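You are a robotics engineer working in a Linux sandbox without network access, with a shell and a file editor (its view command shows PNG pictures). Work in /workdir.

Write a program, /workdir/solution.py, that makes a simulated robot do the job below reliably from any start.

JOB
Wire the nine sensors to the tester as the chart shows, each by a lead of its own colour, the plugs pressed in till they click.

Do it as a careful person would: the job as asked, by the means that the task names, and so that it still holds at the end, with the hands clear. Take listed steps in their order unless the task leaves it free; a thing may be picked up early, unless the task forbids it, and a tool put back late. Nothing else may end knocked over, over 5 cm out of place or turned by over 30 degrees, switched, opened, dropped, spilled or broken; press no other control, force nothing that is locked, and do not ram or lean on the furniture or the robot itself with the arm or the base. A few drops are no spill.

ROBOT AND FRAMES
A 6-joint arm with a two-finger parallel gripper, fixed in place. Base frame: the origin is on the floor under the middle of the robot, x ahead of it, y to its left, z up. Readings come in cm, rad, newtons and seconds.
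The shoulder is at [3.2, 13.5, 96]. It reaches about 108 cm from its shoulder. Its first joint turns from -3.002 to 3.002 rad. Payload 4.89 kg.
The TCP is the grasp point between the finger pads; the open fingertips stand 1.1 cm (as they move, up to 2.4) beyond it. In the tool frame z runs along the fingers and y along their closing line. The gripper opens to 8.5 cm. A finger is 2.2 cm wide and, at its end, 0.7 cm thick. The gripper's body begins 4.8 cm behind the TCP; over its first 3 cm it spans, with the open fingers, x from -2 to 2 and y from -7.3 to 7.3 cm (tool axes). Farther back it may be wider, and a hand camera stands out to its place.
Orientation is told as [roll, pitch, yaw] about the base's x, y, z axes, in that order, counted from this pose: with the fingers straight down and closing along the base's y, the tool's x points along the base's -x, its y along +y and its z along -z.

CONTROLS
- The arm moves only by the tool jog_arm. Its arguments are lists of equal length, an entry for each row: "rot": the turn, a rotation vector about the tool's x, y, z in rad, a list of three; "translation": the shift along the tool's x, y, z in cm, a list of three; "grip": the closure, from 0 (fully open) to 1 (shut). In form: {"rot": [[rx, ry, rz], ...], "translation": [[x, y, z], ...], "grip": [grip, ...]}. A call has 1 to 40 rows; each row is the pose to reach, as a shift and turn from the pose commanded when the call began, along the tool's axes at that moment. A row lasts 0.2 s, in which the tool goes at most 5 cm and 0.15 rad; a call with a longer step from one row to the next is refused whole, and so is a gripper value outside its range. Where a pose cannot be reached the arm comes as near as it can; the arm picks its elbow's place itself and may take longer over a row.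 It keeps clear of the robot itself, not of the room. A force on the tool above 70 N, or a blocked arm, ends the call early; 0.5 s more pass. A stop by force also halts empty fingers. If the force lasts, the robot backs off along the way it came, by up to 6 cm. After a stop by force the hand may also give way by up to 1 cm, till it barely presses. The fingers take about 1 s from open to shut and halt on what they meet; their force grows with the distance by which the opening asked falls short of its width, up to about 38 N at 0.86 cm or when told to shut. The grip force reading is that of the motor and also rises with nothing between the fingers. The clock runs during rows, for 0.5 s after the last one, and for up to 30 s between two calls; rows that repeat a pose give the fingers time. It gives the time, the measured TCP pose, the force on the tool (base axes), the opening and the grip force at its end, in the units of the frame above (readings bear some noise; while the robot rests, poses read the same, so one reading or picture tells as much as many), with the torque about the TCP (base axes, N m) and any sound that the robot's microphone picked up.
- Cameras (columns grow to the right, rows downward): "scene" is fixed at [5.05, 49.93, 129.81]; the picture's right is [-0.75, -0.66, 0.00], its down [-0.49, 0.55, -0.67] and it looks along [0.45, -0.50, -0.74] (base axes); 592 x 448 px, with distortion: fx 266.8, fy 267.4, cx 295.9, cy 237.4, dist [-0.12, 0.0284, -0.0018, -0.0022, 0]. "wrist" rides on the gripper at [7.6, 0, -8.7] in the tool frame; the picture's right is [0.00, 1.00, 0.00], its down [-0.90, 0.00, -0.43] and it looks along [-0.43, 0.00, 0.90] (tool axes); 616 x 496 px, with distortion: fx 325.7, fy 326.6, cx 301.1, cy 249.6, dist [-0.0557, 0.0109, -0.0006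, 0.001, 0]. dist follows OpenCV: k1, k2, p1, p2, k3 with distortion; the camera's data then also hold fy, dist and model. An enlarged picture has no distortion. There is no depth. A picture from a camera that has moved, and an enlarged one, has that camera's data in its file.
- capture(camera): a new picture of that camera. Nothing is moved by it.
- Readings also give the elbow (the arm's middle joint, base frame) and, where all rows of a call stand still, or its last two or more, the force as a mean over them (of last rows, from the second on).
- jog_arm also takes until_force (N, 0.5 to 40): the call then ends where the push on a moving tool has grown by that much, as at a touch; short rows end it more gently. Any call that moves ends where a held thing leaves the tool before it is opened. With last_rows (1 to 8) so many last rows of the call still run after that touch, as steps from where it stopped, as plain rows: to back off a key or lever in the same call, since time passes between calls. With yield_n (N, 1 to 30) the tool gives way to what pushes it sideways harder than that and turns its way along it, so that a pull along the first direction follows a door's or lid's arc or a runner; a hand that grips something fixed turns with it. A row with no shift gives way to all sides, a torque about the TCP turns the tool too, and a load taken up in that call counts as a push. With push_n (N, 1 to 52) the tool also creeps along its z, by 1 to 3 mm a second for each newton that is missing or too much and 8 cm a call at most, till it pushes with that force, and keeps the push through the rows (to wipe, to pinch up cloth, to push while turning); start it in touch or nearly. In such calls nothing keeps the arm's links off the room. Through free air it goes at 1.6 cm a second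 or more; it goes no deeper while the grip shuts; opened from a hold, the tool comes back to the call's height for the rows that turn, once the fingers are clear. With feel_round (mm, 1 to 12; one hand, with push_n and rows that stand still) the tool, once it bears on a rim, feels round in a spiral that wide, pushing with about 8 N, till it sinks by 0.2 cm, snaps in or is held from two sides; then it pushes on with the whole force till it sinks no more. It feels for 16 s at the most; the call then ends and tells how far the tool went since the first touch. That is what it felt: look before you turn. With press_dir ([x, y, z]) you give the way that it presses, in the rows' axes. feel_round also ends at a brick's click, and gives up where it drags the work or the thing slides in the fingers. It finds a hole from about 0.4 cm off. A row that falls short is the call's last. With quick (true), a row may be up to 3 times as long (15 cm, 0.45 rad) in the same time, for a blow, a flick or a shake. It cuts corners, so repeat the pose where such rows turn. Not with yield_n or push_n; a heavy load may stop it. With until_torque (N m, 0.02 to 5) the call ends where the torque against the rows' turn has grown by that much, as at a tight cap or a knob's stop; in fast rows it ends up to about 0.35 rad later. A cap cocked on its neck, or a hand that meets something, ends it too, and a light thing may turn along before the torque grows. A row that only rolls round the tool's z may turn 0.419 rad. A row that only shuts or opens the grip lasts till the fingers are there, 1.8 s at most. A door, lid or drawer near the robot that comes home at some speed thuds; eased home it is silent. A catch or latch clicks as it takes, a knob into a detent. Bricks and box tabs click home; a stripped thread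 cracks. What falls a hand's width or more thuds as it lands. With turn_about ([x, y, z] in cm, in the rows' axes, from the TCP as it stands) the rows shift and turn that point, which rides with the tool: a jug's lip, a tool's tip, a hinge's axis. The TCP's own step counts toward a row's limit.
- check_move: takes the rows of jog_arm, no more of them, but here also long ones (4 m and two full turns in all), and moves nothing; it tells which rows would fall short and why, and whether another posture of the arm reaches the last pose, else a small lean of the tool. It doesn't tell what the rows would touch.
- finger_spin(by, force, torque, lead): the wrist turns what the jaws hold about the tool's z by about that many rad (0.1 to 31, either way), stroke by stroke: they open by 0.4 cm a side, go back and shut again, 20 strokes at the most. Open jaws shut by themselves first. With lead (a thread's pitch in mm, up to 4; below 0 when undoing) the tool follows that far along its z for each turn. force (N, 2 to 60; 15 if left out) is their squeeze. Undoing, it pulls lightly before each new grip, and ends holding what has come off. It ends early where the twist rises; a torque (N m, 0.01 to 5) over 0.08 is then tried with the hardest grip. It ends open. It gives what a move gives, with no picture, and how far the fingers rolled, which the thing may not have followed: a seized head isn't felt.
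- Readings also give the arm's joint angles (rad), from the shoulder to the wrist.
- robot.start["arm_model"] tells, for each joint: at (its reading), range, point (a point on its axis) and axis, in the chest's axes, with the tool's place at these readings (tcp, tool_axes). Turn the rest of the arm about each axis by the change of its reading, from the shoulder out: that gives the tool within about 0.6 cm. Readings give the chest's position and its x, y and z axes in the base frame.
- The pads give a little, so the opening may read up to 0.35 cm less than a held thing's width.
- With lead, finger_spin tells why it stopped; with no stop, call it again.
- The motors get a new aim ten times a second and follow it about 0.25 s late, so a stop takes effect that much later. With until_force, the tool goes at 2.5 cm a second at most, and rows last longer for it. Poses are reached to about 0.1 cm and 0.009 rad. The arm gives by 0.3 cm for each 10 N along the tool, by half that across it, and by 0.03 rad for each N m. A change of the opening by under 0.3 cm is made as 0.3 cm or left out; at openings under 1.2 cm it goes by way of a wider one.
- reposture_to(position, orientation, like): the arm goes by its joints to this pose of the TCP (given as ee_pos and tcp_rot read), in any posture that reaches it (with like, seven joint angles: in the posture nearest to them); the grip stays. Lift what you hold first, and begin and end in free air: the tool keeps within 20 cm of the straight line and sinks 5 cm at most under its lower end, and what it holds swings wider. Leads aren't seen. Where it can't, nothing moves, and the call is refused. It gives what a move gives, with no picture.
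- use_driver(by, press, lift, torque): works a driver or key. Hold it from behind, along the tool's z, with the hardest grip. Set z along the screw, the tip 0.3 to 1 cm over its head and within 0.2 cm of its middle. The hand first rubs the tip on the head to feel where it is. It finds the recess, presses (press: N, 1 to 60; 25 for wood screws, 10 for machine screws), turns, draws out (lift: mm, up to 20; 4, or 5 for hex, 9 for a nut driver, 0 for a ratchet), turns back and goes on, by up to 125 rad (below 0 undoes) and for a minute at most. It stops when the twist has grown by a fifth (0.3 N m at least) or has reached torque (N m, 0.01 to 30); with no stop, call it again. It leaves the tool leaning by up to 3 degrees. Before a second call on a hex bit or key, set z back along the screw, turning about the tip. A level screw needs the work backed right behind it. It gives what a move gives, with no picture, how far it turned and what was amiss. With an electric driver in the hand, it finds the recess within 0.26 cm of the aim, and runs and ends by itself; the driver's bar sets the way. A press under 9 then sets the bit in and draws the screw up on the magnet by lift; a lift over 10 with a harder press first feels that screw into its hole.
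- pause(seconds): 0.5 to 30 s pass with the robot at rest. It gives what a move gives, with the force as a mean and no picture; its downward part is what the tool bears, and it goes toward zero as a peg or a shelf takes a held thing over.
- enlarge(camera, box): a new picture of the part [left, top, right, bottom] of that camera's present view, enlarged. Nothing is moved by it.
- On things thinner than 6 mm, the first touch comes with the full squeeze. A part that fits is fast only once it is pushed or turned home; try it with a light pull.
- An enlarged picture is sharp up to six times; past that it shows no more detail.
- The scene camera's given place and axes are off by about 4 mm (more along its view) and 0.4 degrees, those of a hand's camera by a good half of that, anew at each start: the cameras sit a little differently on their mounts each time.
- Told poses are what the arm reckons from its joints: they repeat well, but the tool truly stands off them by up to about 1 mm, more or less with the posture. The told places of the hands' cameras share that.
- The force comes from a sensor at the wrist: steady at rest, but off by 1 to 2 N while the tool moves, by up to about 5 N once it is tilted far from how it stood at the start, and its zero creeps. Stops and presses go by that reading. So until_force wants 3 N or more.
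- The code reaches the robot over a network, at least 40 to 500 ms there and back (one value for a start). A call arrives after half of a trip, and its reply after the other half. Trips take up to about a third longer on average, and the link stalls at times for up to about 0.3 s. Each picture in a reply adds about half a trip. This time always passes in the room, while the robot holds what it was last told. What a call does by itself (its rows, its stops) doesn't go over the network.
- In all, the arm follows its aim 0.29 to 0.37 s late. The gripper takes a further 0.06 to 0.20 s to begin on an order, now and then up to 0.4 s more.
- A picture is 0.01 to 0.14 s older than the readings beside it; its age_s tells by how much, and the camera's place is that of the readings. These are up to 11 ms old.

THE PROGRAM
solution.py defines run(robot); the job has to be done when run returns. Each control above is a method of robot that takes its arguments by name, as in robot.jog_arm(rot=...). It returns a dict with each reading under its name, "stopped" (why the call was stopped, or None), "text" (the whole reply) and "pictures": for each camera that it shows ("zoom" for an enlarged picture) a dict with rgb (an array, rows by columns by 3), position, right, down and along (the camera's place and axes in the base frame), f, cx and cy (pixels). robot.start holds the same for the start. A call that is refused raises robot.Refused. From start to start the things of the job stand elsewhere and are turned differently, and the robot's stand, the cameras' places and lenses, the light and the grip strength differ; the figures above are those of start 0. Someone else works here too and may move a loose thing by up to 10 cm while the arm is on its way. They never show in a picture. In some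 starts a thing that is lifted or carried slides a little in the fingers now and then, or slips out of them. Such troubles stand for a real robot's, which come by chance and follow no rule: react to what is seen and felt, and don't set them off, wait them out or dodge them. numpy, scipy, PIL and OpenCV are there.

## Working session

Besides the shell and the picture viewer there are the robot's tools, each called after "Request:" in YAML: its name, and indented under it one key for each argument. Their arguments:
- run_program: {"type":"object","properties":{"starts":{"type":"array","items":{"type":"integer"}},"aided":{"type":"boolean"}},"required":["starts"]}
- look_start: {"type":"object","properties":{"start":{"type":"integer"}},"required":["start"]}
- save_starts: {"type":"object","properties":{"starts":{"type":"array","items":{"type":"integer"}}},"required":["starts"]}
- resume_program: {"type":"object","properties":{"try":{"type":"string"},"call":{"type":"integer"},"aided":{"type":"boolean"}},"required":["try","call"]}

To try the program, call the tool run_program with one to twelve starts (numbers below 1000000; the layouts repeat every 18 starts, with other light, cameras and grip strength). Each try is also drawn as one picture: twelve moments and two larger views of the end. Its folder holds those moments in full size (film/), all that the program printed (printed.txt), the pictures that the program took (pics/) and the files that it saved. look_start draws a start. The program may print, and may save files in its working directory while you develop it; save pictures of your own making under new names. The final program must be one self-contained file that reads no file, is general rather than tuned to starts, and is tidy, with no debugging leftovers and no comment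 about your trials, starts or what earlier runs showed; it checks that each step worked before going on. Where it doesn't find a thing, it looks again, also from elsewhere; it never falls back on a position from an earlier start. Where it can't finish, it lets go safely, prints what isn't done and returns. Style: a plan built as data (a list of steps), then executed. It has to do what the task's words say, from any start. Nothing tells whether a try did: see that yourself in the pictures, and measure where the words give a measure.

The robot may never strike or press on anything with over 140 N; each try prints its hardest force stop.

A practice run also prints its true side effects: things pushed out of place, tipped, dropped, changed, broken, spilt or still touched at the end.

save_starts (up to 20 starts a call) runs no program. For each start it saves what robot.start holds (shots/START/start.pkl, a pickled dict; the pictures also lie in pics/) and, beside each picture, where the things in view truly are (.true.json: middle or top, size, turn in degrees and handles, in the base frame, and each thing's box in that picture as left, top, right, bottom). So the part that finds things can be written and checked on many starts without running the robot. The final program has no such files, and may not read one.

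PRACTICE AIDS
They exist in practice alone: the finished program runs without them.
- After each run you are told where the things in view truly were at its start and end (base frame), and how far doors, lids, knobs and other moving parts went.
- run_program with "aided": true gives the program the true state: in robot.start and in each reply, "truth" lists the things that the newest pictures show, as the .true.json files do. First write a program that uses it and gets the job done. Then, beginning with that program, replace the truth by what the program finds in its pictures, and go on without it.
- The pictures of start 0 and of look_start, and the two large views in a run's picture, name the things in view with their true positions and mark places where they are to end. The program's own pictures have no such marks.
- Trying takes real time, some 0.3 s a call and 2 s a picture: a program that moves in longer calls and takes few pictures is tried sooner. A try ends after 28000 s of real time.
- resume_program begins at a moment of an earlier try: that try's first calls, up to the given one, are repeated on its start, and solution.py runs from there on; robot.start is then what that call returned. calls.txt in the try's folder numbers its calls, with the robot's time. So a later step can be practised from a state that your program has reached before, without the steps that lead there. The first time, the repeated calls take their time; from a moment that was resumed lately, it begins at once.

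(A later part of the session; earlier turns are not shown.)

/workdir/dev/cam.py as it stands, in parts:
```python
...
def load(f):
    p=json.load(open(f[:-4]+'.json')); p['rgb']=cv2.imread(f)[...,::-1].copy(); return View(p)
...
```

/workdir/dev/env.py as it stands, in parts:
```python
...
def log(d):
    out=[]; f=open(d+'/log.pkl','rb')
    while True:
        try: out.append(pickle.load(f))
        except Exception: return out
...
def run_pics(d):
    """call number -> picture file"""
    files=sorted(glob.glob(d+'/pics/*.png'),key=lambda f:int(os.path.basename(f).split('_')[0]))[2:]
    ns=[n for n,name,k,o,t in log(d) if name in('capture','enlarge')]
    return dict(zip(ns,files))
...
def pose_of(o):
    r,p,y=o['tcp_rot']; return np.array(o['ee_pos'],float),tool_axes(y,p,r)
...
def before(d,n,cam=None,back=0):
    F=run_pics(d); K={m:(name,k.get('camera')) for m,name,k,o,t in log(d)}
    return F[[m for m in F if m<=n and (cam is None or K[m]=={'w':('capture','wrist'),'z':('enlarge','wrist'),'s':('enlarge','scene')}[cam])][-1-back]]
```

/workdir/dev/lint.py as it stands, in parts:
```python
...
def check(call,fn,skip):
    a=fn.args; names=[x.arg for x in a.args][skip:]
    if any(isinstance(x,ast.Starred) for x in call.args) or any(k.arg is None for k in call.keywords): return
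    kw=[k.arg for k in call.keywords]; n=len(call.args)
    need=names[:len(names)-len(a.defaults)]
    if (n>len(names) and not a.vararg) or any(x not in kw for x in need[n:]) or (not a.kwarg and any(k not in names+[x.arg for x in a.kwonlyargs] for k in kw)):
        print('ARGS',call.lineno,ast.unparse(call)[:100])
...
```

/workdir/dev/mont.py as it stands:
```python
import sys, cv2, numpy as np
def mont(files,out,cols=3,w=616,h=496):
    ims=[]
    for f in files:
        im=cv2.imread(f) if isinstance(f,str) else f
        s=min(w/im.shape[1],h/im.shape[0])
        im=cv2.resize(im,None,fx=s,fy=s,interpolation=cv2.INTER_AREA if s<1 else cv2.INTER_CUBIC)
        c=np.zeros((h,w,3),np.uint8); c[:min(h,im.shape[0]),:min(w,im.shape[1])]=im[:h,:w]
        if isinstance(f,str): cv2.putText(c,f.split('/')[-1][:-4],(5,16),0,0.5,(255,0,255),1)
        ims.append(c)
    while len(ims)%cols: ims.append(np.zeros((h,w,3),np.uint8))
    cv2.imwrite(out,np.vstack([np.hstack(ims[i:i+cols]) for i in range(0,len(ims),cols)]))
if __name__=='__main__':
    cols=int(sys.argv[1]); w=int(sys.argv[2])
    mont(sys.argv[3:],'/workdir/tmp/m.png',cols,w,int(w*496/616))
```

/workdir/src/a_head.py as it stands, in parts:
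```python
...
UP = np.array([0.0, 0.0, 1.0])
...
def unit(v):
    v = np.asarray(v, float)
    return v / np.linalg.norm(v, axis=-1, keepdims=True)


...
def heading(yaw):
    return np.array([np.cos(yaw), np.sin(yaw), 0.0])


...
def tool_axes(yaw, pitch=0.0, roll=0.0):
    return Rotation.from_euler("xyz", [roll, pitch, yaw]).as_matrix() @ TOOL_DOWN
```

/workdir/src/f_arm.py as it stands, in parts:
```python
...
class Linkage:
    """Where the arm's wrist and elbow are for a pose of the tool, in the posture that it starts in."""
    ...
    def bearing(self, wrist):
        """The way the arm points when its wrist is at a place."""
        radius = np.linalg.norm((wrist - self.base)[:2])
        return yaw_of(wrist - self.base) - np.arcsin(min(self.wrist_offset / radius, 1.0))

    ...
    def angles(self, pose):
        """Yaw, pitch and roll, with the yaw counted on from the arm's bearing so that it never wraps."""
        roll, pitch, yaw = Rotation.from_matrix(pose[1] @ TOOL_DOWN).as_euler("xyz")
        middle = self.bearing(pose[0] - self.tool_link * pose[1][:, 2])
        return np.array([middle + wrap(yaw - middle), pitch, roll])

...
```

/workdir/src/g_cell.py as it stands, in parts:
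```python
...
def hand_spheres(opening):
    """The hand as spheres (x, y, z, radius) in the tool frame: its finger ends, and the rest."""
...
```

```bash
cd /workdir && cat > tmp/c1.py <<'E'
exec(open('/workdir/dev/env.py').read())
import collections,re
def full(L,pose):
    position, axes = pose
    wrist = position - L.tool_link * axes[:, 2]
    fwd=heading(L.bearing(wrist))
    side = np.cross(UP, fwd)
    back = unit(np.cross(side, axes[:, 2]))
    bend = wrist + L.wrist_link * back
    end = bend - L.wrist_offset * side
    span = np.linalg.norm(end - L.base)
    along = (end - L.base) / span
    share = (span ** 2 + L.upper_arm ** 2 - L.forearm ** 2) / (2 * span)
    elbow = L.base + share * along + np.sqrt(L.upper_arm ** 2 - share ** 2) * np.cross(along, side)
    f=unit(end-elbow)
    j4=np.degrees(np.arctan2(np.cross(f,back)@side,f@back))
    j5=np.degrees(np.arcsin(side@axes[:,2]))
    S=np.vstack(hand_spheres(2.6)); P=position+S[:,:3]@axes.T
    t=np.clip((P-elbow)@f,0,L.forearm); gap=np.min(np.linalg.norm(P-elbow-np.outer(t,f),axis=1)-S[:,3])
    u=unit(elbow-L.base)
    return np.array([span,np.degrees(np.arctan2(u@fwd,u[2])),j4,j5,gap])
good=[]
for k in (0,1):
    st,out=pickle.load(open(f'runs/014_start{k}/check.pkl','rb')); L=Linkage(st)
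    if k==0: print(st['arm_model']['range'],st['arm_model']['point'],st['arm_model']['axis'],st['arm_model']['at'])
    for poses,r in out:
        m=re.search(r'\(row (\d+): (.{0,30})',r['text'])
        if m:
            i=int(m.group(1))-1
            print(m.group(2)[:22],full(L,poses[i]),full(L,poses[i-1]),poses[i][0],np.degrees(L.angles(poses[i])).round())
        else: good.append(full(L,poses[-1]))
good=np.array(good); print(good.min(0),good.max(0)); print(np.sort(good[:,4])[:20])
for p,a in (([64.5,10.7,87],(115,59)),([56,-20.6,78.9],(-173,60))): print(full(L,(np.array(p),tool_axes(*np.radians(a)))))
E
python3 tmp/c1.py
```

```text
[[-2.96706, 2.96706], [-1.65806, 1.95477], [0.0, 0.0], [0.03491, 2.86234], [-1.15192, 4.76475], [-2.96706, 2.96706], [-3.05433, 3.05433]] [[6.0, 0.0, 0.0], [3.16, 13.51, 0.0], [3.16, 13.51, 0.0], [3.54, 0.2, 42.43], [39.92, 7.84, 30.01], [37.31, 20.27, 30.01], [47.1, 22.32, 20.01]] [[0.0, 0.0, 1.0], [-0.2057, 0.9786, 0.0], [0.0, 0.0, 0.0], [-0.2057, 0.9786, 0.0], [0.2057, -0.9786, 0.0], [-0.9786, -0.2057, -0.0001], [0.0002, -0.0007, -1.0]] [0.20717, -0.05585, 0.0, 1.94918, 1.89351, 1.57149, 0.20647]
joint 6 at its end (1  [ 45.51  24.78  95.29 -29.97  11.42] [ 46.41  23.54 102.78 -32.62  11.19] [50.17 47.89 95.28] [183.  47.   0.]
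joint 6 at its end (1  [ 35.05  13.21 113.22  21.76  14.51] [ 35.79  11.51 118.82  22.19  14.53] [ 50.   -30.61  86.9 ] [-181.   26.    0.]
joint 6 at its end (1  [ 49.05   9.93 153.75   0.    13.34] [ 49.17   9.42 154.47   0.    13.34] [ 58.5  -13.26  96.32] [-180.    0.    0.]
joint 6 at its end (1  [ 53.    60.3   55.31 -29.39  11.42] [ 52.71  57.32  62.8  -34.28  11.04] [64.83 44.35 76.51] [181.  60.   0.]
the arm would meet the [ 63.29  43.26 121.78 -56.24   8.06] [ 64.05  41.52 134.79 -56.     8.36] [66.61 48.59 98.73] [150.  60.   0.]
joint 6 at its end (1  [ 67.15  43.3  157.22  -0.    13.34] [ 66.14  41.22 156.84  -0.    13.34] [54.2  59.37 87.55] [186.   0.   0.]
joint 6 at its end (1  [ 58.77  34.95 179.91 -24.33  11.92] [ 57.    32.07 176.2  -25.79  11.79] [ 47.16 -34.51  85.54] [-184.  -40.    0.]
joint 6 at its end (1  [ 48.65  21.17 114.72   9.7   13.88] [ 48.84  20.03 118.43  12.46  14.03] [ 73.04 -12.46  94.71] [-185.   29.    0.]
joint 6 at its end (1  [ 35.39  12.44 116.5   57.26  15.9 ] [ 36.89   9.73 129.96  55.93  15.86] [ 43.95 -42.81  96.24] [-182.   58.    0.]
joint 6 at its end (1  [ 57.63  26.94 179.69  -9.98  12.76] [ 57.05  25.5  178.1  -11.81  12.66] [ 57.73 -11.37  90.13] [-181.  -29.    0.]
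joint 6 at its end (1  [ 61.62  34.89 152.95   0.    13.34] [ 60.83  33.13 153.04   0.    13.34] [ 67.38 -34.66  88.83] [-185.    0.    0.]
joint 6 at its end (1  [ 52.58  40.75 105.9  -17.05  12.35] [ 52.72  38.96 110.72 -18.77  12.25] [56.67 50.01 80.59] [182.  29.   0.]
the arm would meet the [ 46.43  47.1  107.21 -60.04   8.13] [ 47.74  42.6  122.46 -56.92   8.28] [62.   12.24 77.41] [113.  60.  -0.]
joint 6 at its end (1  [ 69.55  52.63 131.25 -14.26  12.51] [ 69.2   50.95 134.5  -16.09  12.41] [73.46 55.93 86.89] [182.  27.   0.]
joint 6 at its end (1  [  52.65   32.51 -178.22  -13.85   12.54] [  52.09   30.6  -179.79  -16.24   12.4 ] [ 47.89 -10.82  81.6 ] [-185.  -46.    0.]
the arm would meet the [ 47.76  30.31 119.04 -59.41   7.94] [ 48.85  25.99 136.3  -56.15   8.59] [ 46.67 -44.15  93.22] [57. 60. -0.]
joint 6 at its end (1  [ 30.58   2.35 103.8   32.19  15.  ] [ 31.85   0.77 112.09  33.7   15.07] [ 52.16 -26.    95.54] [-185.   41.    0.]
joint 6 at its end (1  [  66.98   35.91 -168.24    8.14   13.8 ] [  65.73   33.58 -170.64   10.04   13.9 ] [55.74 38.19 93.88] [185. -29.   0.]
joint 6 at its end (1  [35.92 30.76 74.77 27.08 14.77] [36.22 27.74 82.87 30.06 14.91] [ 63.99 -21.31  84.59] [-183.   44.    0.]
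joint 6 at its end (1  [ 57.2   35.69 108.12 -35.44  10.94] [ 57.66  34.37 115.65 -37.48  10.73] [53.4  58.95 96.57] [181.  48.   0.]
joint 6 at its end (1  [  73.2    59.17 -178.1    16.33   14.24] [ 70.78  54.76 176.89  17.6   14.3 ] [48.6  62.17 77.84] [184. -29.   0.]
joint 6 at its end (1  [37.56 28.35 98.97 41.42 15.38] [ 38.05  25.21 108.32  41.32  15.38] [ 48.8  -42.21  83.87] [-182.   44.   -0.]
joint 6 at its end (1  [ 38.79   6.34 117.84  37.48  15.23] [ 39.89   5.16 125.95  38.1   15.25] [ 52.36 -35.78  99.18] [-183.   43.   -0.]
joint 6 at its end (1  [ 55.26  52.41  79.56 -17.62  12.32] [ 55.18  50.19  85.2  -21.78  12.08] [69.46 45.52 78.86] [186.  46.   0.]
joint 6 at its end (1  [ 34.71   6.37 117.94  46.09  15.55] [ 36.11   4.66 127.8   45.59  15.54] [ 46.77 -37.46  96.47] [-181.   48.   -0.]
joint 6 at its end (1  [ 57.11  39.01 158.97 -21.52  12.1 ] [ 55.06  35.93 155.48 -22.22  12.06] [ 45.49 -43.49  79.06] [-182.  -29.    0.]
joint 6 at its end (1  [  57.98   23.97 -165.69  -21.41   12.1 ] [  56.81   21.78 -168.65  -23.2    12.  ] [ 46.17 -25.2   95.19] [-185.  -43.   -0.]
joint 6 at its end (1  [ 54.39  24.88 130.26  17.34  14.29] [ 54.44  23.65 134.24  18.53  14.35] [ 66.85 -36.74  95.26] [-183.   25.   -0.]
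joint 6 at its end (1  [ 59.37  37.52 171.86  11.88  14.  ] [ 57.84  34.88 169.53  13.42  14.08] [44.45 45.59 81.9 ] [186. -29.   0.]
joint 6 at its end (1  [ 59.72  32.51 151.33   0.    13.34] [ 59.1   30.95 151.63   0.    13.34] [ 68.16 -28.95  88.84] [-182.    0.    0.]
joint 6 at its end (1  [ 58.31  31.71 175.82  11.16  13.96] [ 57.02  29.36 173.77  12.73  14.05] [45.49 41.53 86.42] [184. -29.   0.]
the arm would meet the [ 35.07  26.65 104.57 -59.71   8.01] [ 38.05  22.2  123.95 -56.62   8.54] [53.28 -4.18 87.76] [99. 60. -0.]
joint 6 at its end (1  [ 59.19  40.88 107.36 -24.45  11.92] [ 59.44  39.54 113.2  -27.08  11.68] [63.41 54.94 91.45] [183.  41.  -0.]
joint 6 at its end (1  [25.52  8.53 78.89 34.19 15.09] [26.71  5.44 89.47 37.1  15.21] [ 55.23 -17.63  93.91] [-183.   50.   -0.]
the arm would meet the [ 64.03  44.91 129.67 -58.34   7.86] [ 64.87  43.2  142.55 -57.17   8.47] [64.66 50.19 96.6 ] [147.  60.  -0.]
joint 6 at its end (1  [47.71 35.37 83.95 41.44 15.38] [47.68 32.6  93.57 44.28 15.49] [ 68.62 -38.21  92.14] [-182.   56.   -0.]
joint 6 at its end (1  [ 43.    14.65 138.71   0.    13.34] [ 43.08  13.53 139.96   0.    13.34] [ 53.49 -21.11  87.05] [-183.    0.    0.]
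joint 6 at its end (1  [ 42.26  17.02 112.33  16.07  14.22] [ 42.8   15.75 117.26  17.9   14.32] [ 64.   -21.34  91.41] [-183.   28.   -0.]
joint 6 at its end (1  [27.89 -2.29 93.04 30.94 14.95] [ 29.22  -3.91 101.95  34.1   15.09] [ 55.86 -15.42  99.44] [-183.   48.   -0.]
joint 6 at its end (1  [ 50.15  41.98  91.48 -33.54  11.11] [ 50.34  39.64  99.09 -35.36  10.95] [44.3  57.82 83.2 ] [185.  45.  -0.]
joint 6 at its end (1  [ 59.79  51.12  81.96 -33.06  11.15] [ 59.79  49.09  89.43 -37.16  10.77] [66.98 54.55 88.91] [182.  58.  -0.]
joint 6 at its end (1  [  64.67   42.37 -168.49  -18.44   12.28] [  63.16   39.63 -171.9   -20.64   12.15] [ 56.36 -26.28  85.02] [-186.  -43.   -0.]
joint 6 at its end (1  [ 51.27  18.14 173.13 -12.85  12.6 ] [ 50.68  16.68 171.66 -14.16  12.52] [ 48.7  -20.56  90.86] [-186.  -27.   -0.]
joint 6 at its end (1  [36.71 30.46 81.9  34.72 15.11] [37.07 27.27 90.99 36.52 15.19] [ 58.77 -32.18  84.54] [-184.   45.   -0.]
joint 6 at its end (1  [ 45.76  24.71 123.09  11.12  13.96] [ 45.66  23.02 126.1   11.66  13.99] [ 54.75 -37.33  84.47] [-187.   15.   -0.]
joint 6 at its end (1  [ 32.41   1.53 118.25  22.35  14.54] [ 33.4    0.43 123.76  23.02  14.58] [ 47.68 -28.06  92.21] [-186.   28.   -0.]
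[  22.13  -20.43 -179.66  -60.15    4.53] [ 80.51  79.13 179.47  60.16  15.97]
[4.53 4.54 4.54 4.54 4.56 4.6  4.61 4.62 4.65 4.66 4.95 5.   5.   5.   5.39 5.45 5.57 5.6  5.66 5.73]
[ 46.5   36.39 110.22 -58.14   8.14]
[28.61 48.5  47.63 52.59 15.16]
```

```bash
cd /workdir && cat >> tmp/c1.py <<'E'
print('j5'); g=good[good[:,3]<-49]; print(g[np.argsort(g[:,2]%360)][:,[0,2,3]].round().tolist())
print('span'); g=good[(good[:,0]<34)&(good[:,2]%360<100)]; print(g[np.argsort(g[:,1])][:,:4].round().tolist())
for n,name,k,o,t in log('runs/013_start0')+log('runs/013_start10')+log('runs/013_start11')+log('runs/013_start17'):
    if "robot's body" in o.get('text',''): print(n,o['text'][:420],full(L,pose_of(o)),o['joint angles'])
E
python3 tmp/c1.py | sed -n '/^j5/,$p'
```

```text
j5
[[34.0, 56.0, -50.0], [34.0, 61.0, -51.0], [45.0, 68.0, -49.0], [43.0, 73.0, -51.0], [49.0, 73.0, -52.0], [38.0, 80.0, -56.0], [51.0, 82.0, -52.0], [46.0, 88.0, -51.0], [43.0, 91.0, -54.0], [32.0, 91.0, -54.0], [40.0, 96.0, -56.0], [51.0, 103.0, -50.0], [58.0, 119.0, -50.0], [42.0, 126.0, -59.0], [38.0, 127.0, -51.0], [49.0, 128.0, -50.0], [39.0, 132.0, -59.0], [58.0, 132.0, -60.0], [39.0, 133.0, -52.0], [58.0, 136.0, -51.0], [59.0, 137.0, -51.0], [43.0, 140.0, -51.0], [41.0, 142.0, -49.0], [49.0, 142.0, -58.0], [64.0, 144.0, -60.0], [63.0, 148.0, -51.0], [62.0, 149.0, -59.0], [46.0, 151.0, -59.0], [47.0, 160.0, -54.0], [43.0, 160.0, -54.0], [62.0, 160.0, -60.0], [53.0, 160.0, -54.0], [57.0, 164.0, -53.0], [51.0, 170.0, -51.0], [63.0, 172.0, -58.0], [78.0, 172.0, -60.0], [73.0, -176.0, -58.0], [56.0, -171.0, -51.0], [67.0, -171.0, -53.0], [68.0, -168.0, -51.0], [75.0, -159.0, -55.0], [77.0, -154.0, -55.0]]
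span
[[34.0, 7.0, 89.0, -19.0], [25.0, 8.0, 85.0, 34.0], [23.0, 11.0, 67.0, 45.0], [32.0, 12.0, 91.0, -54.0], [33.0, 13.0, 84.0, 25.0], [32.0, 15.0, 97.0, 15.0], [26.0, 17.0, 82.0, -5.0], [23.0, 17.0, 70.0, -31.0], [25.0, 17.0, 57.0, -38.0], [34.0, 19.0, 91.0, -2.0], [32.0, 20.0, 74.0, -34.0], [32.0, 20.0, 87.0, 55.0], [31.0, 21.0, 85.0, -7.0], [34.0, 21.0, 95.0, -41.0], [28.0, 21.0, 58.0, 37.0], [30.0, 21.0, 54.0, -20.0], [26.0, 22.0, 67.0, -27.0], [29.0, 22.0, 55.0, -32.0], [22.0, 22.0, 98.0, 52.0], [33.0, 25.0, 87.0, 14.0], [26.0, 25.0, 58.0, 12.0], [29.0, 26.0, 99.0, -45.0], [32.0, 28.0, 67.0, -23.0], [32.0, 30.0, 77.0, 2.0], [34.0, 30.0, 84.0, 47.0], [31.0, 31.0, 82.0, 20.0], [34.0, 32.0, 84.0, -41.0], [31.0, 33.0, 59.0, -48.0], [27.0, 34.0, 57.0, -29.0], [32.0, 38.0, 59.0, 28.0], [29.0, 39.0, 87.0, 60.0], [27.0, 39.0, 54.0, -31.0], [23.0, 41.0, 47.0, 32.0], [31.0, 42.0, 55.0, -28.0], [28.0, 42.0, 42.0, -6.0], [28.0, 42.0, 52.0, -32.0], [34.0, 43.0, 56.0, -50.0], [28.0, 44.0, 48.0, -28.0], [25.0, 46.0, 38.0, 24.0], [28.0, 47.0, 38.0, -28.0], [34.0, 54.0, 34.0, 38.0], [29.0, 57.0, 19.0, -29.0]]
549 clock: 1431.5
ee_pos: [56.08, -20.64, 78.87]
tcp_rot: [-0.002, 1.05, -3.011]
ft_force: [-1.0, -2.0, -0.8]
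moment: [0.14, -0.18, 0.29]
width: 2.55
finger_force: 0.0
joint angles: [-1.04, 0.846, 0.0, 2.426, 3.866, 0.642, 2.272]
elbow: [22.7, -27.1, 124.19]
out of reach, approached as far as the arm can: row 3 (row 3: the arm would meet the robot's body; short by 0.6 cm and 0.0 rad)
joints allow a turn about the tool's  [28.78 48.45 48.55 53.12 15.21] [-1.04, 0.846, 0.0, 2.426, 3.866, 0.642, 2.272]
552 clock: 1433.9
ee_pos: [55.95, -20.62, 78.99]
tcp_rot: [-0.002, 1.05, -3.011]
ft_force: [-1.2, -2.3, -1.3]
moment: [0.16, -0.25, 0.31]
width: 2.6
finger_force: 0.0
joint angles: [-1.044, 0.841, 0.0, 2.431, 3.862, 0.641, 2.267]
elbow: [22.51, -27.11, 124.3]
out of reach, approached as far as the arm can: row 1 (row 1: the arm would meet the robot's body; short by 3.9 cm and 0.0 rad)
joints allow a turn about the tool's [28.59 48.19 48.72 53.22 15.21] [-1.044, 0.841, 0.0, 2.431, 3.862, 0.641, 2.267]
19 clock: 41.7
ee_pos: [64.46, 10.67, 87.08]
tcp_rot: [0.004, 1.009, 2.014]
ft_force: [-0.3, 1.6, 0.9]
moment: [-0.01, 0.02, -0.03]
width: 2.55
finger_force: 0.0
joint angles: [0.297, 0.623, 0.0, 1.936, 2.78, 2.564, -1.836]
elbow: [29.5, 7.9, 130.51]
out of reach, approached as far as the arm can: row 19 (row 19: the arm would meet the robot's body; short by 2.0 cm and 0.087 rad)
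joints allow a turn about the tool's z o [ 46.39  35.7  110.68 -56.91   8.37] [0.297, 0.623, 0.0, 1.936, 2.78, 2.564, -1.836]
```

```bash
cd /workdir && sed -i 's/j4,j5,gap\])/j4,j5,gap,*end,*bend])/' tmp/c1.py && cat >> tmp/c1.py <<'E'
print('END'); print(good[np.argsort(np.hypot(good[:,5],good[:,6]))][:25][:,5:].round())
print(full(L,(np.array([56.08, -20.64, 78.87]),tool_axes(-3.011,1.05))))
E
python3 tmp/c1.py | sed -n '/^END/,$p'
```

```text
END
[[ 15. -14. 112.  26.  -7. 112.]
 [ 15. -16. 111.  27. -10. 111.]
 [ 16. -18. 106.  27. -12. 106.]
 [ 14. -21.  97.  26. -16.  97.]
 [ 25.  -4. 110.  28.   9. 110.]
 [ 18. -19.  87.  30. -12.  87.]
 [ 25. -11.  89.  32.   1.  89.]
 [ 20. -20. 103.  31. -12. 103.]
 [ 28.  -3. 101.  30.  10. 101.]
 [ 27.  -8.  99.  32.   5.  99.]
 [ 26. -11. 110.  33.   1. 110.]
 [ 29.  -1. 112.  29.  13. 112.]
 [ 29.  -8.  99.  34.   5.  99.]
 [ 28. -13.  81.  35.  -1.  81.]
 [ 30.  -7. 110.  34.   5. 110.]
 [ 28.  13.  97.  21.  25.  97.]
 [ 32.  -0. 112.  32.  13. 112.]
 [ 30.  11.  86.  24.  23.  86.]
 [ 31.  -5. 100.  34.   8. 100.]
 [ 28. -15.  90.  36.  -4.  90.]
 [ 28. -15.  92.  36.  -4.  92.]
 [ 31. -10.  88.  36.   2.  88.]
 [ 32.   3. 117.  30.  17. 117.]
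 [ 32.  -3.  96.  34.  10.  96.]
 [ 20. -25. 114.  32. -19. 114.]]
[ 28.77  48.51  48.3   53.03  15.19  19.52 -23.02  85.3   31.08 -16.24  85.3 ]
```

View /workdir/runs/014_start0/film/00_0s.png

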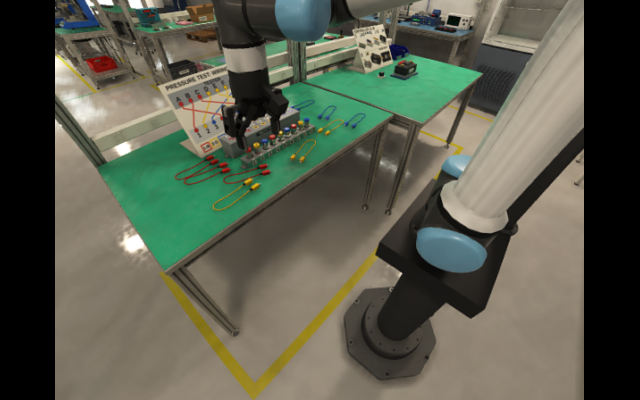

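```bash
cd /workdir && cat > tmp/m2.py <<'E'
exec(open('/workdir/dev/env.py').read())
R=lambda k:f'runs/013_start{k}'
d=R(10)
def crop(f,x,y,s=80): 
    im=cv2.imread(f); return im[max(0,y-int(s*.8)):y+int(s*.8),max(0,x-s):x+s]
F9=run_pics('runs/012_start9'); f9=[F9[n] for n in sorted(F9)]
fs=[crop(before(d,198,'w'),190,90),crop(before(d,269,'w'),360,115),crop(before(d,340,'w'),240,175),crop(before(d,219,'s'),310,190,110),crop(before(d,291,'s'),310,190,110),before(d,409,'w'),f9[0],f9[1],f9[6]]
mont(fs,'tmp/m2.png',3)
E
python3 tmp/m2.py
```

```text
(no output)
```

View /workdir/tmp/m2.png

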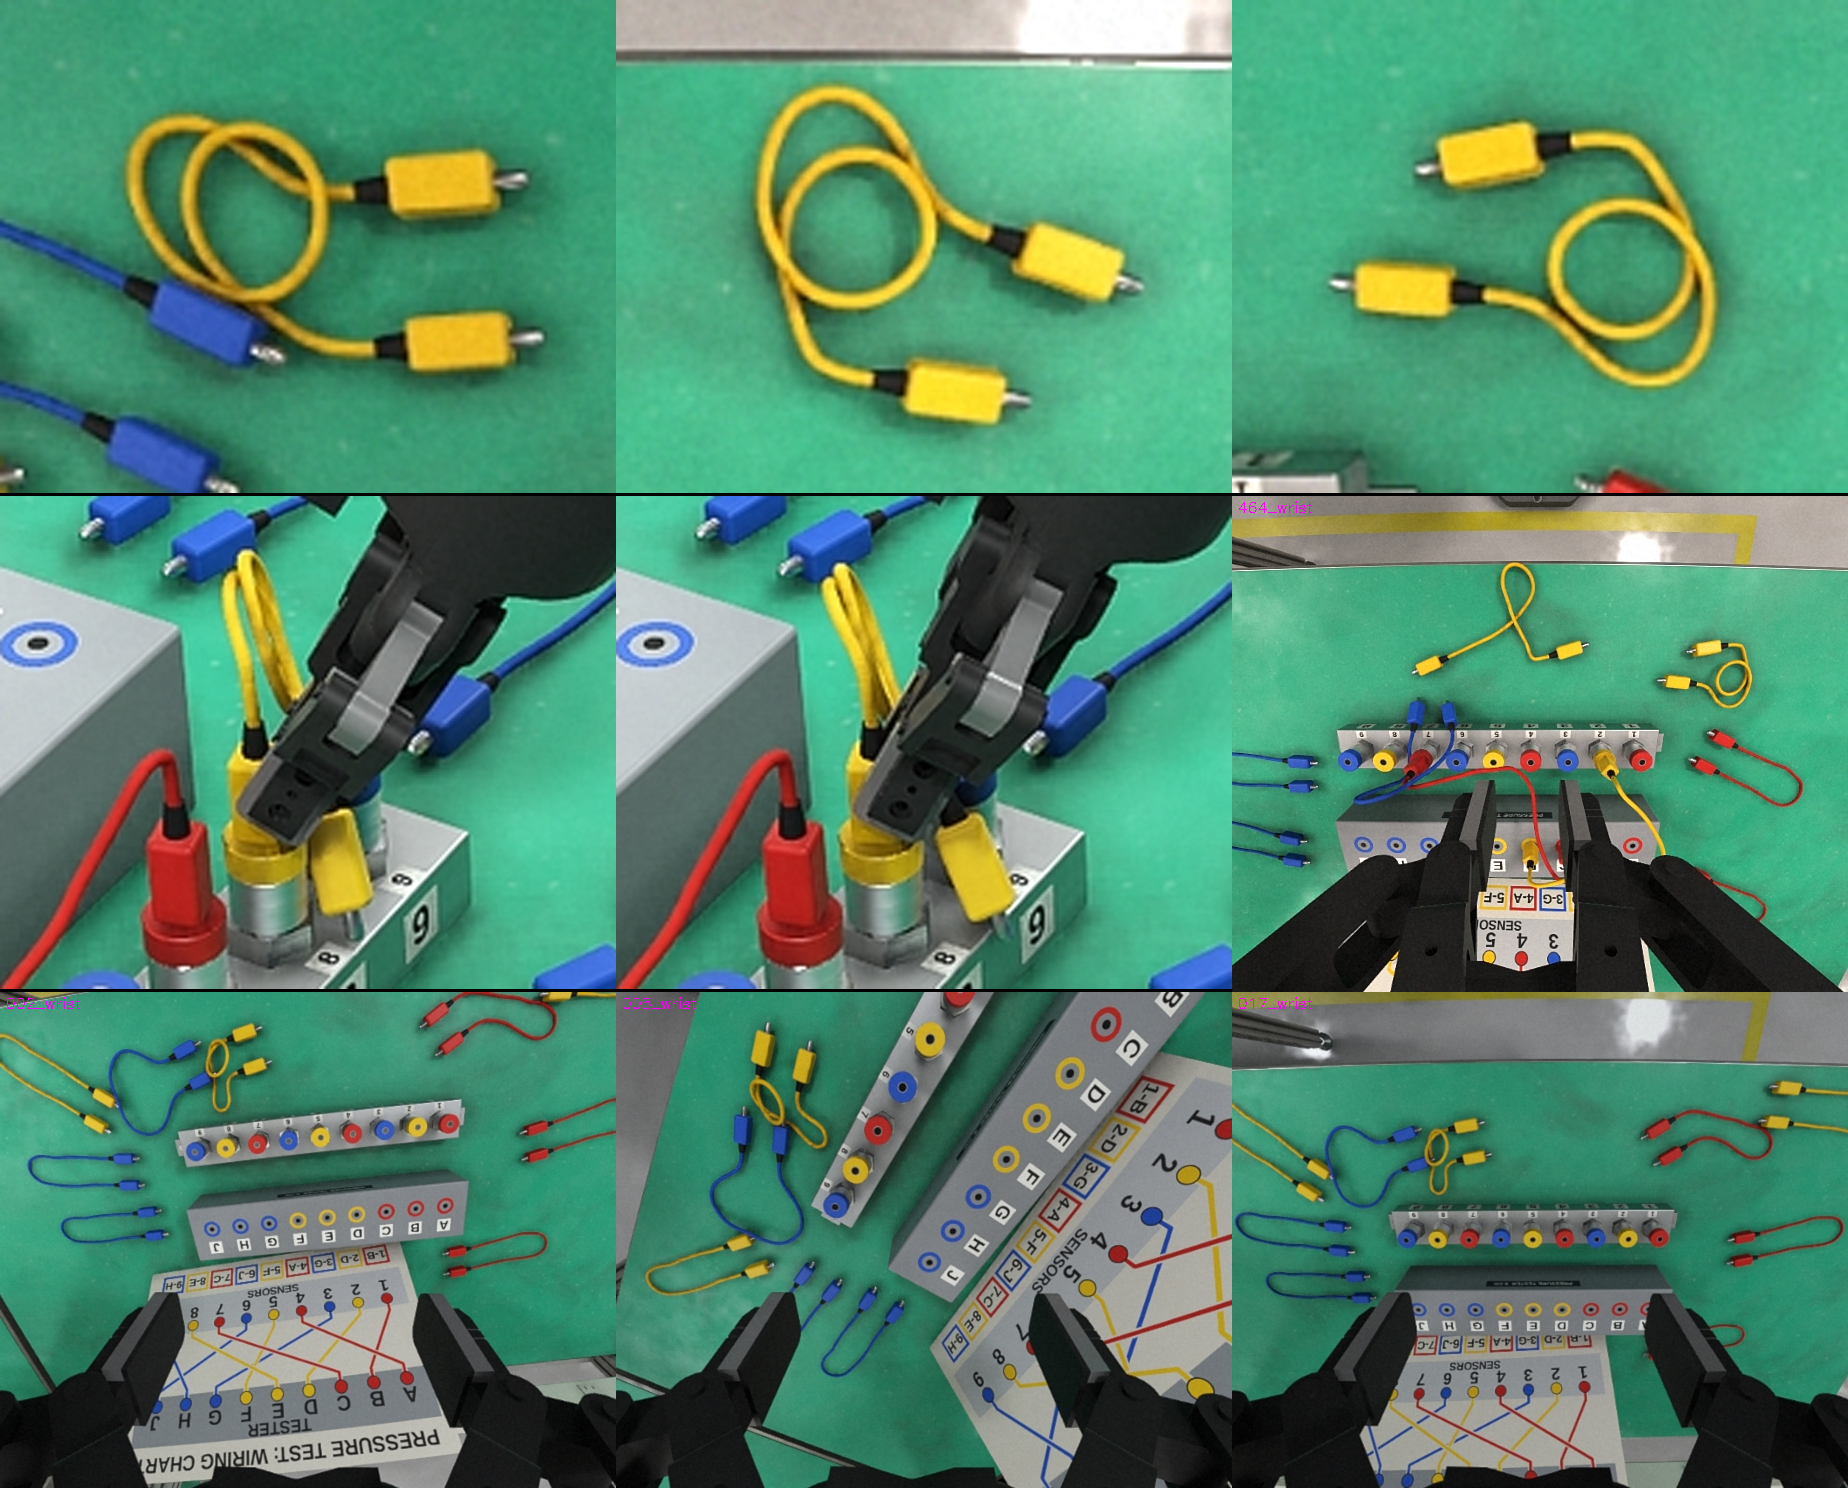

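```bash
cd /workdir
cat > tmp/m2.py <<'E'
exec(open('/workdir/dev/env.py').read())
d='runs/013_start11'
fs=[before(d,305,'s'),before(d,308,'w'),before(d,313,'w'),before(d,316,'z'),before(d,403,'z'),before(d,716,'s'),before(d,701,'s'),before(d,706,'w'),before(d,710,'w')]
mont(fs,'tmp/m2.png',3,500,400)
E
python3 tmp/m2.py; grep -E '^ *(30[4-9]|31[0-6]) ' runs/013_start11/say.txt | cut -c1-200
```

```text
 304   780   945   fits [(array([73.81, -2.58, 75.42]), np.float64(0.93))]
 304   780   945   MATE along 9.3 front 0.63 turn -170.16 dip 31.92 roll 1.02
 308   790   951 pick red [-5.99 -2.13 -5.78] moved [ 0.69 -0.63 -0.58] match 0.85 Grasp(lean=50, roll=0, skew=0, cost=0.0)
 310   791   954 pick red [-5.3  -2.73 -6.33] moved [ 0.7  -0.6  -0.56] match 0.83 Grasp(lean=50, roll=0, skew=0, cost=0.0)
 312   793   957 pick red [-4.57 -3.24 -6.87] moved [ 0.72 -0.51 -0.54] match 0.81 Grasp(lean=50, roll=0, skew=0, cost=0.0)
 315   796   965   held None 0.85
 315   796   965   yaw -120.0 wish -123.23 cost 0.06
 316   799   968   FEEL stop [-5.  -3.7  5.9] stopped in row 1: the force on the tool changed by as much as was asked; the commanded pose now lies on the row's line, as far along as the tool got
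```

View /workdir/tmp/m2.png

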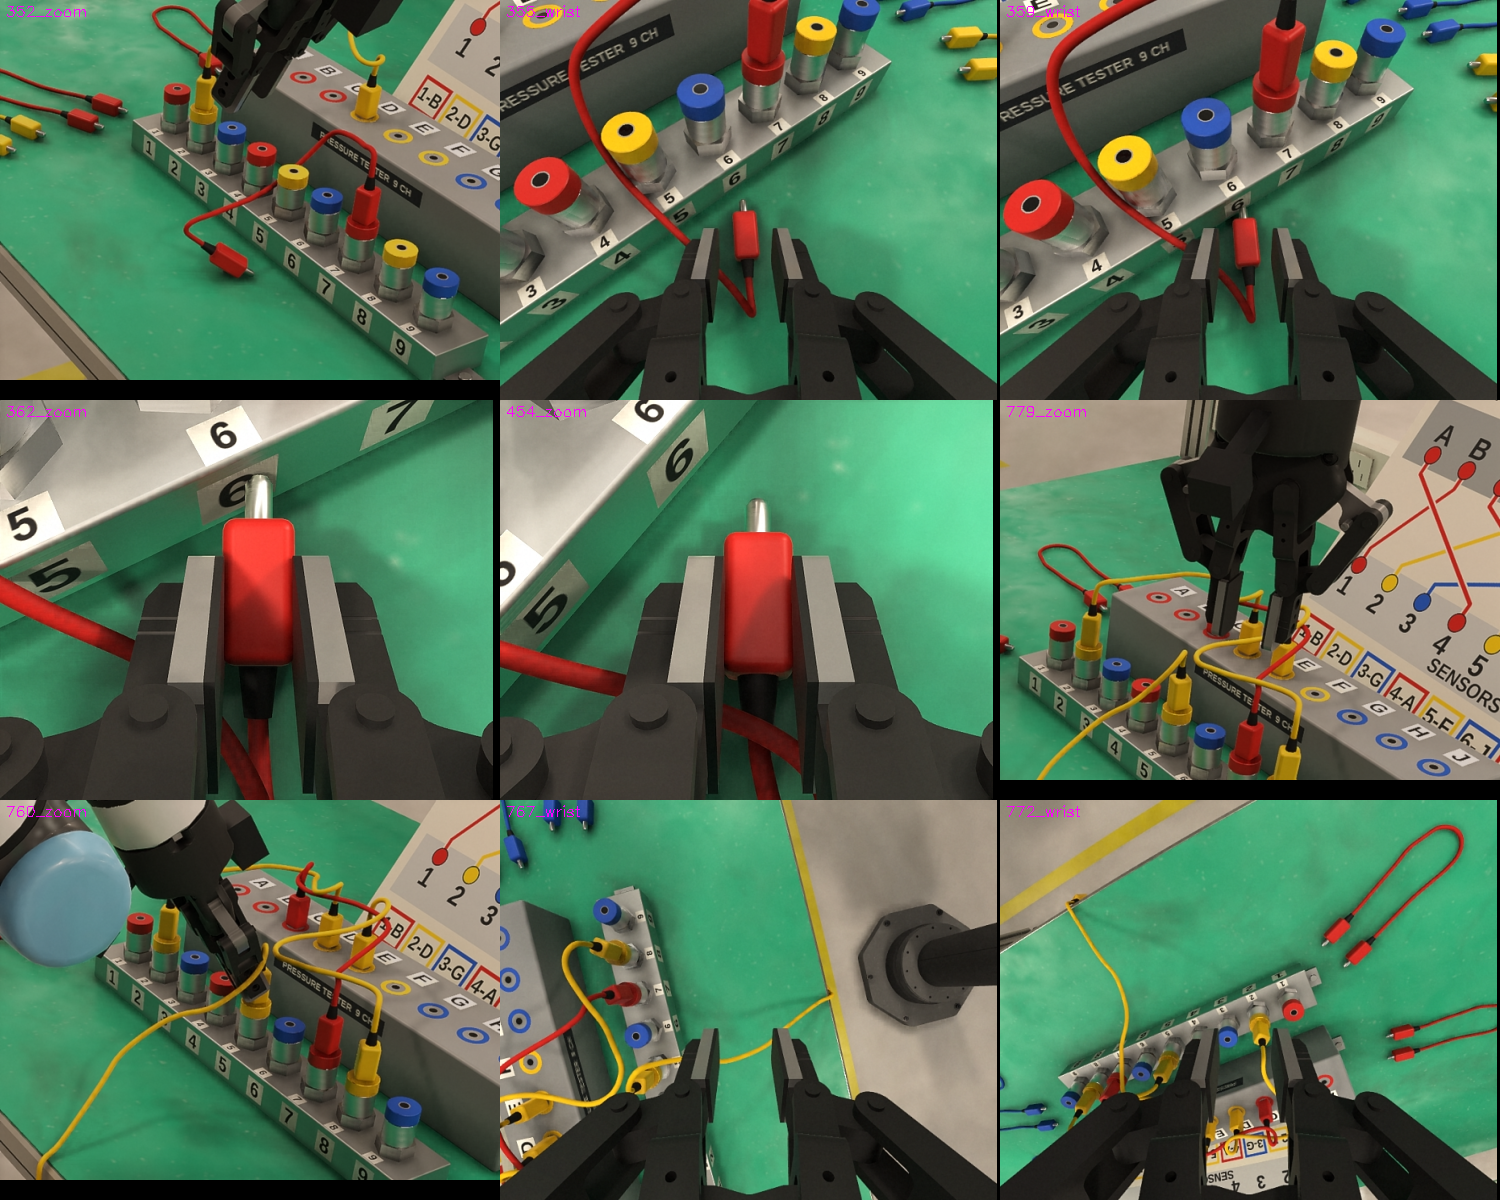

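```bash
cd /workdir && cat > tmp/c2.py <<'E'
exec(open('/workdir/dev/env.py').read())
for d in glob.glob('runs/01[13]_start*'):
    for n,name,k,o,t in log(d):
        if name=='jog_arm' and len(k['rot'])>1 and np.linalg.norm(np.diff(k['rot'],axis=0),axis=1).max()>1: print(d,n,o['stopped'],'out of reach' in o['text'],round(o['clock']-c,1),len(k['rot'])*0.2,k.get('until_force'))
        c=o.get('clock',0) or c
E
python3 tmp/c2.py | head -20; cat src/c_rack.py | sed -n '1,121p' | grep -n "def \|class " ; grep -n "def \|class \|^[A-Z_]* =" src/d_chart.py; sed -n '/^def eye_pixel/,/^def /p' src/c_rack.py
```

```text
4:class Row:
10:    def axes(self):
13:    def socket(self, index):
16:    def local(self, points):
20:def find_dots(view, radius):
36:def find_line(places, colours, kind):
52:def find_rows(view):
67:def eye_pixel(view, place, kind, colour):
90:def socket_sightings(view, rows):
97:def adjust(views, rows):
103:    def unpack(x):
106:    def misses(x):
3:CHART_PITCH = 4.2
4:CHART_ROW = {"sensor": 0.0, "tester": 11.1}      # the rows of dots, up the sheet
5:CHART_STUB = 1.8                                 # a line runs this far straight out of its dot
6:CHART_BOX = np.array([[-21.0, -10.0, -16.0], [21.0, 20.0, 0.0]])     # the sheet and its stand
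10:class Chart:
17:def locate_chart(view, tester):
44:def read_chart(view, tester):
48:    def inked(sensor, socket):
def eye_pixel(view, place, kind, colour):
    """The exact pixel of the socket that is near a place, from the inner edge of its ring, or None."""
    angles = np.linspace(0, 2 * np.pi, 32, endpoint=False)
    spokes = np.stack([np.cos(angles), np.sin(angles), 0 * angles], 1)
    if not view.shows(place + 1.3 * spokes).all():
        return None
    image, radius = view.tint(colour), EYE_RADIUS[kind]
    steps = np.arange(-1.0, 1.01, 0.1)
    tries = place + np.array([[x, y, 0] for x in steps for y in steps])
    ring = view.sample(image, tries[:, None] + (radius + 0.22) * spokes[::2])
    inside = view.sample(image, tries[:, None] + (radius - 0.22) * spokes[::2])
    place = tries[np.argmax(np.quantile(ring, 0.15, axis=1) - inside.mean(1))]
    radii = np.arange(radius - 0.3, radius + 0.3, 0.01)
    for _ in range(3):
        profile = view.sample(image, place + spokes[:, None] * radii[:, None])
        low, high = np.median(profile[:, :10]), np.median(profile.max(1))
        edge = radii[np.argmax(profile > (low + high) / 2, 1)]
        place = place + 2 * (edge[:, None] * spokes).mean(0)
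    if high - low < 0.1 or edge.std() > 0.05 or abs(edge.mean() - radius) > 0.18:
        return None
    return view.pixel(place)


def socket_sightings(view, rows):Traceback (most recent call last):
  File "/workdir/tmp/c2.py", line 5, in <module>
    c=o.get('clock',0) or c
                          ^
NameError: name 'c' is not defined
```

```bash
cd /workdir && sed -i '2i c=0' tmp/c2.py && python3 tmp/c2.py | head -20; mkdir -p bak/ctx3 && cp src/* bak/ctx3/
```

```text
runs/011_start3 74 None False 6.9 6.0 None
runs/011_start3 84 None False 22.7 7.800000000000001 8
runs/011_start1 32 None False 6.8 6.0 None
runs/011_start1 70 None False 6.7 6.0 None
runs/011_start1 98 None False 7.9 7.2 None
runs/011_start1 108 None False 6.7 6.0 None
runs/011_start1 135 None False 8.1 7.4 None
runs/011_start1 172 None False 8.1 7.4 None
runs/011_start1 182 None False 6.7 6.0 None
runs/011_start4 32 None False 6.8 6.0 None
runs/011_start4 82 None False 6.6 5.800000000000001 None
runs/011_start0 32 None False 6.9 6.0 None
runs/011_start0 70 None False 6.8 6.0 None
runs/011_start0 136 None False 8.4 7.6000000000000005 None
runs/013_start0 521 None False 8.5 6.800000000000001 None
runs/013_start17 208 None False 8.1 7.2 None
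runs/013_start17 276 None False 8.5 7.6000000000000005 None
runs/013_start11 306 None False 8.5 7.0 None
runs/013_start11 388 None False 21.3 8.0 7
runs/013_start11 398 None False 8.2 6.6000000000000005 None
```

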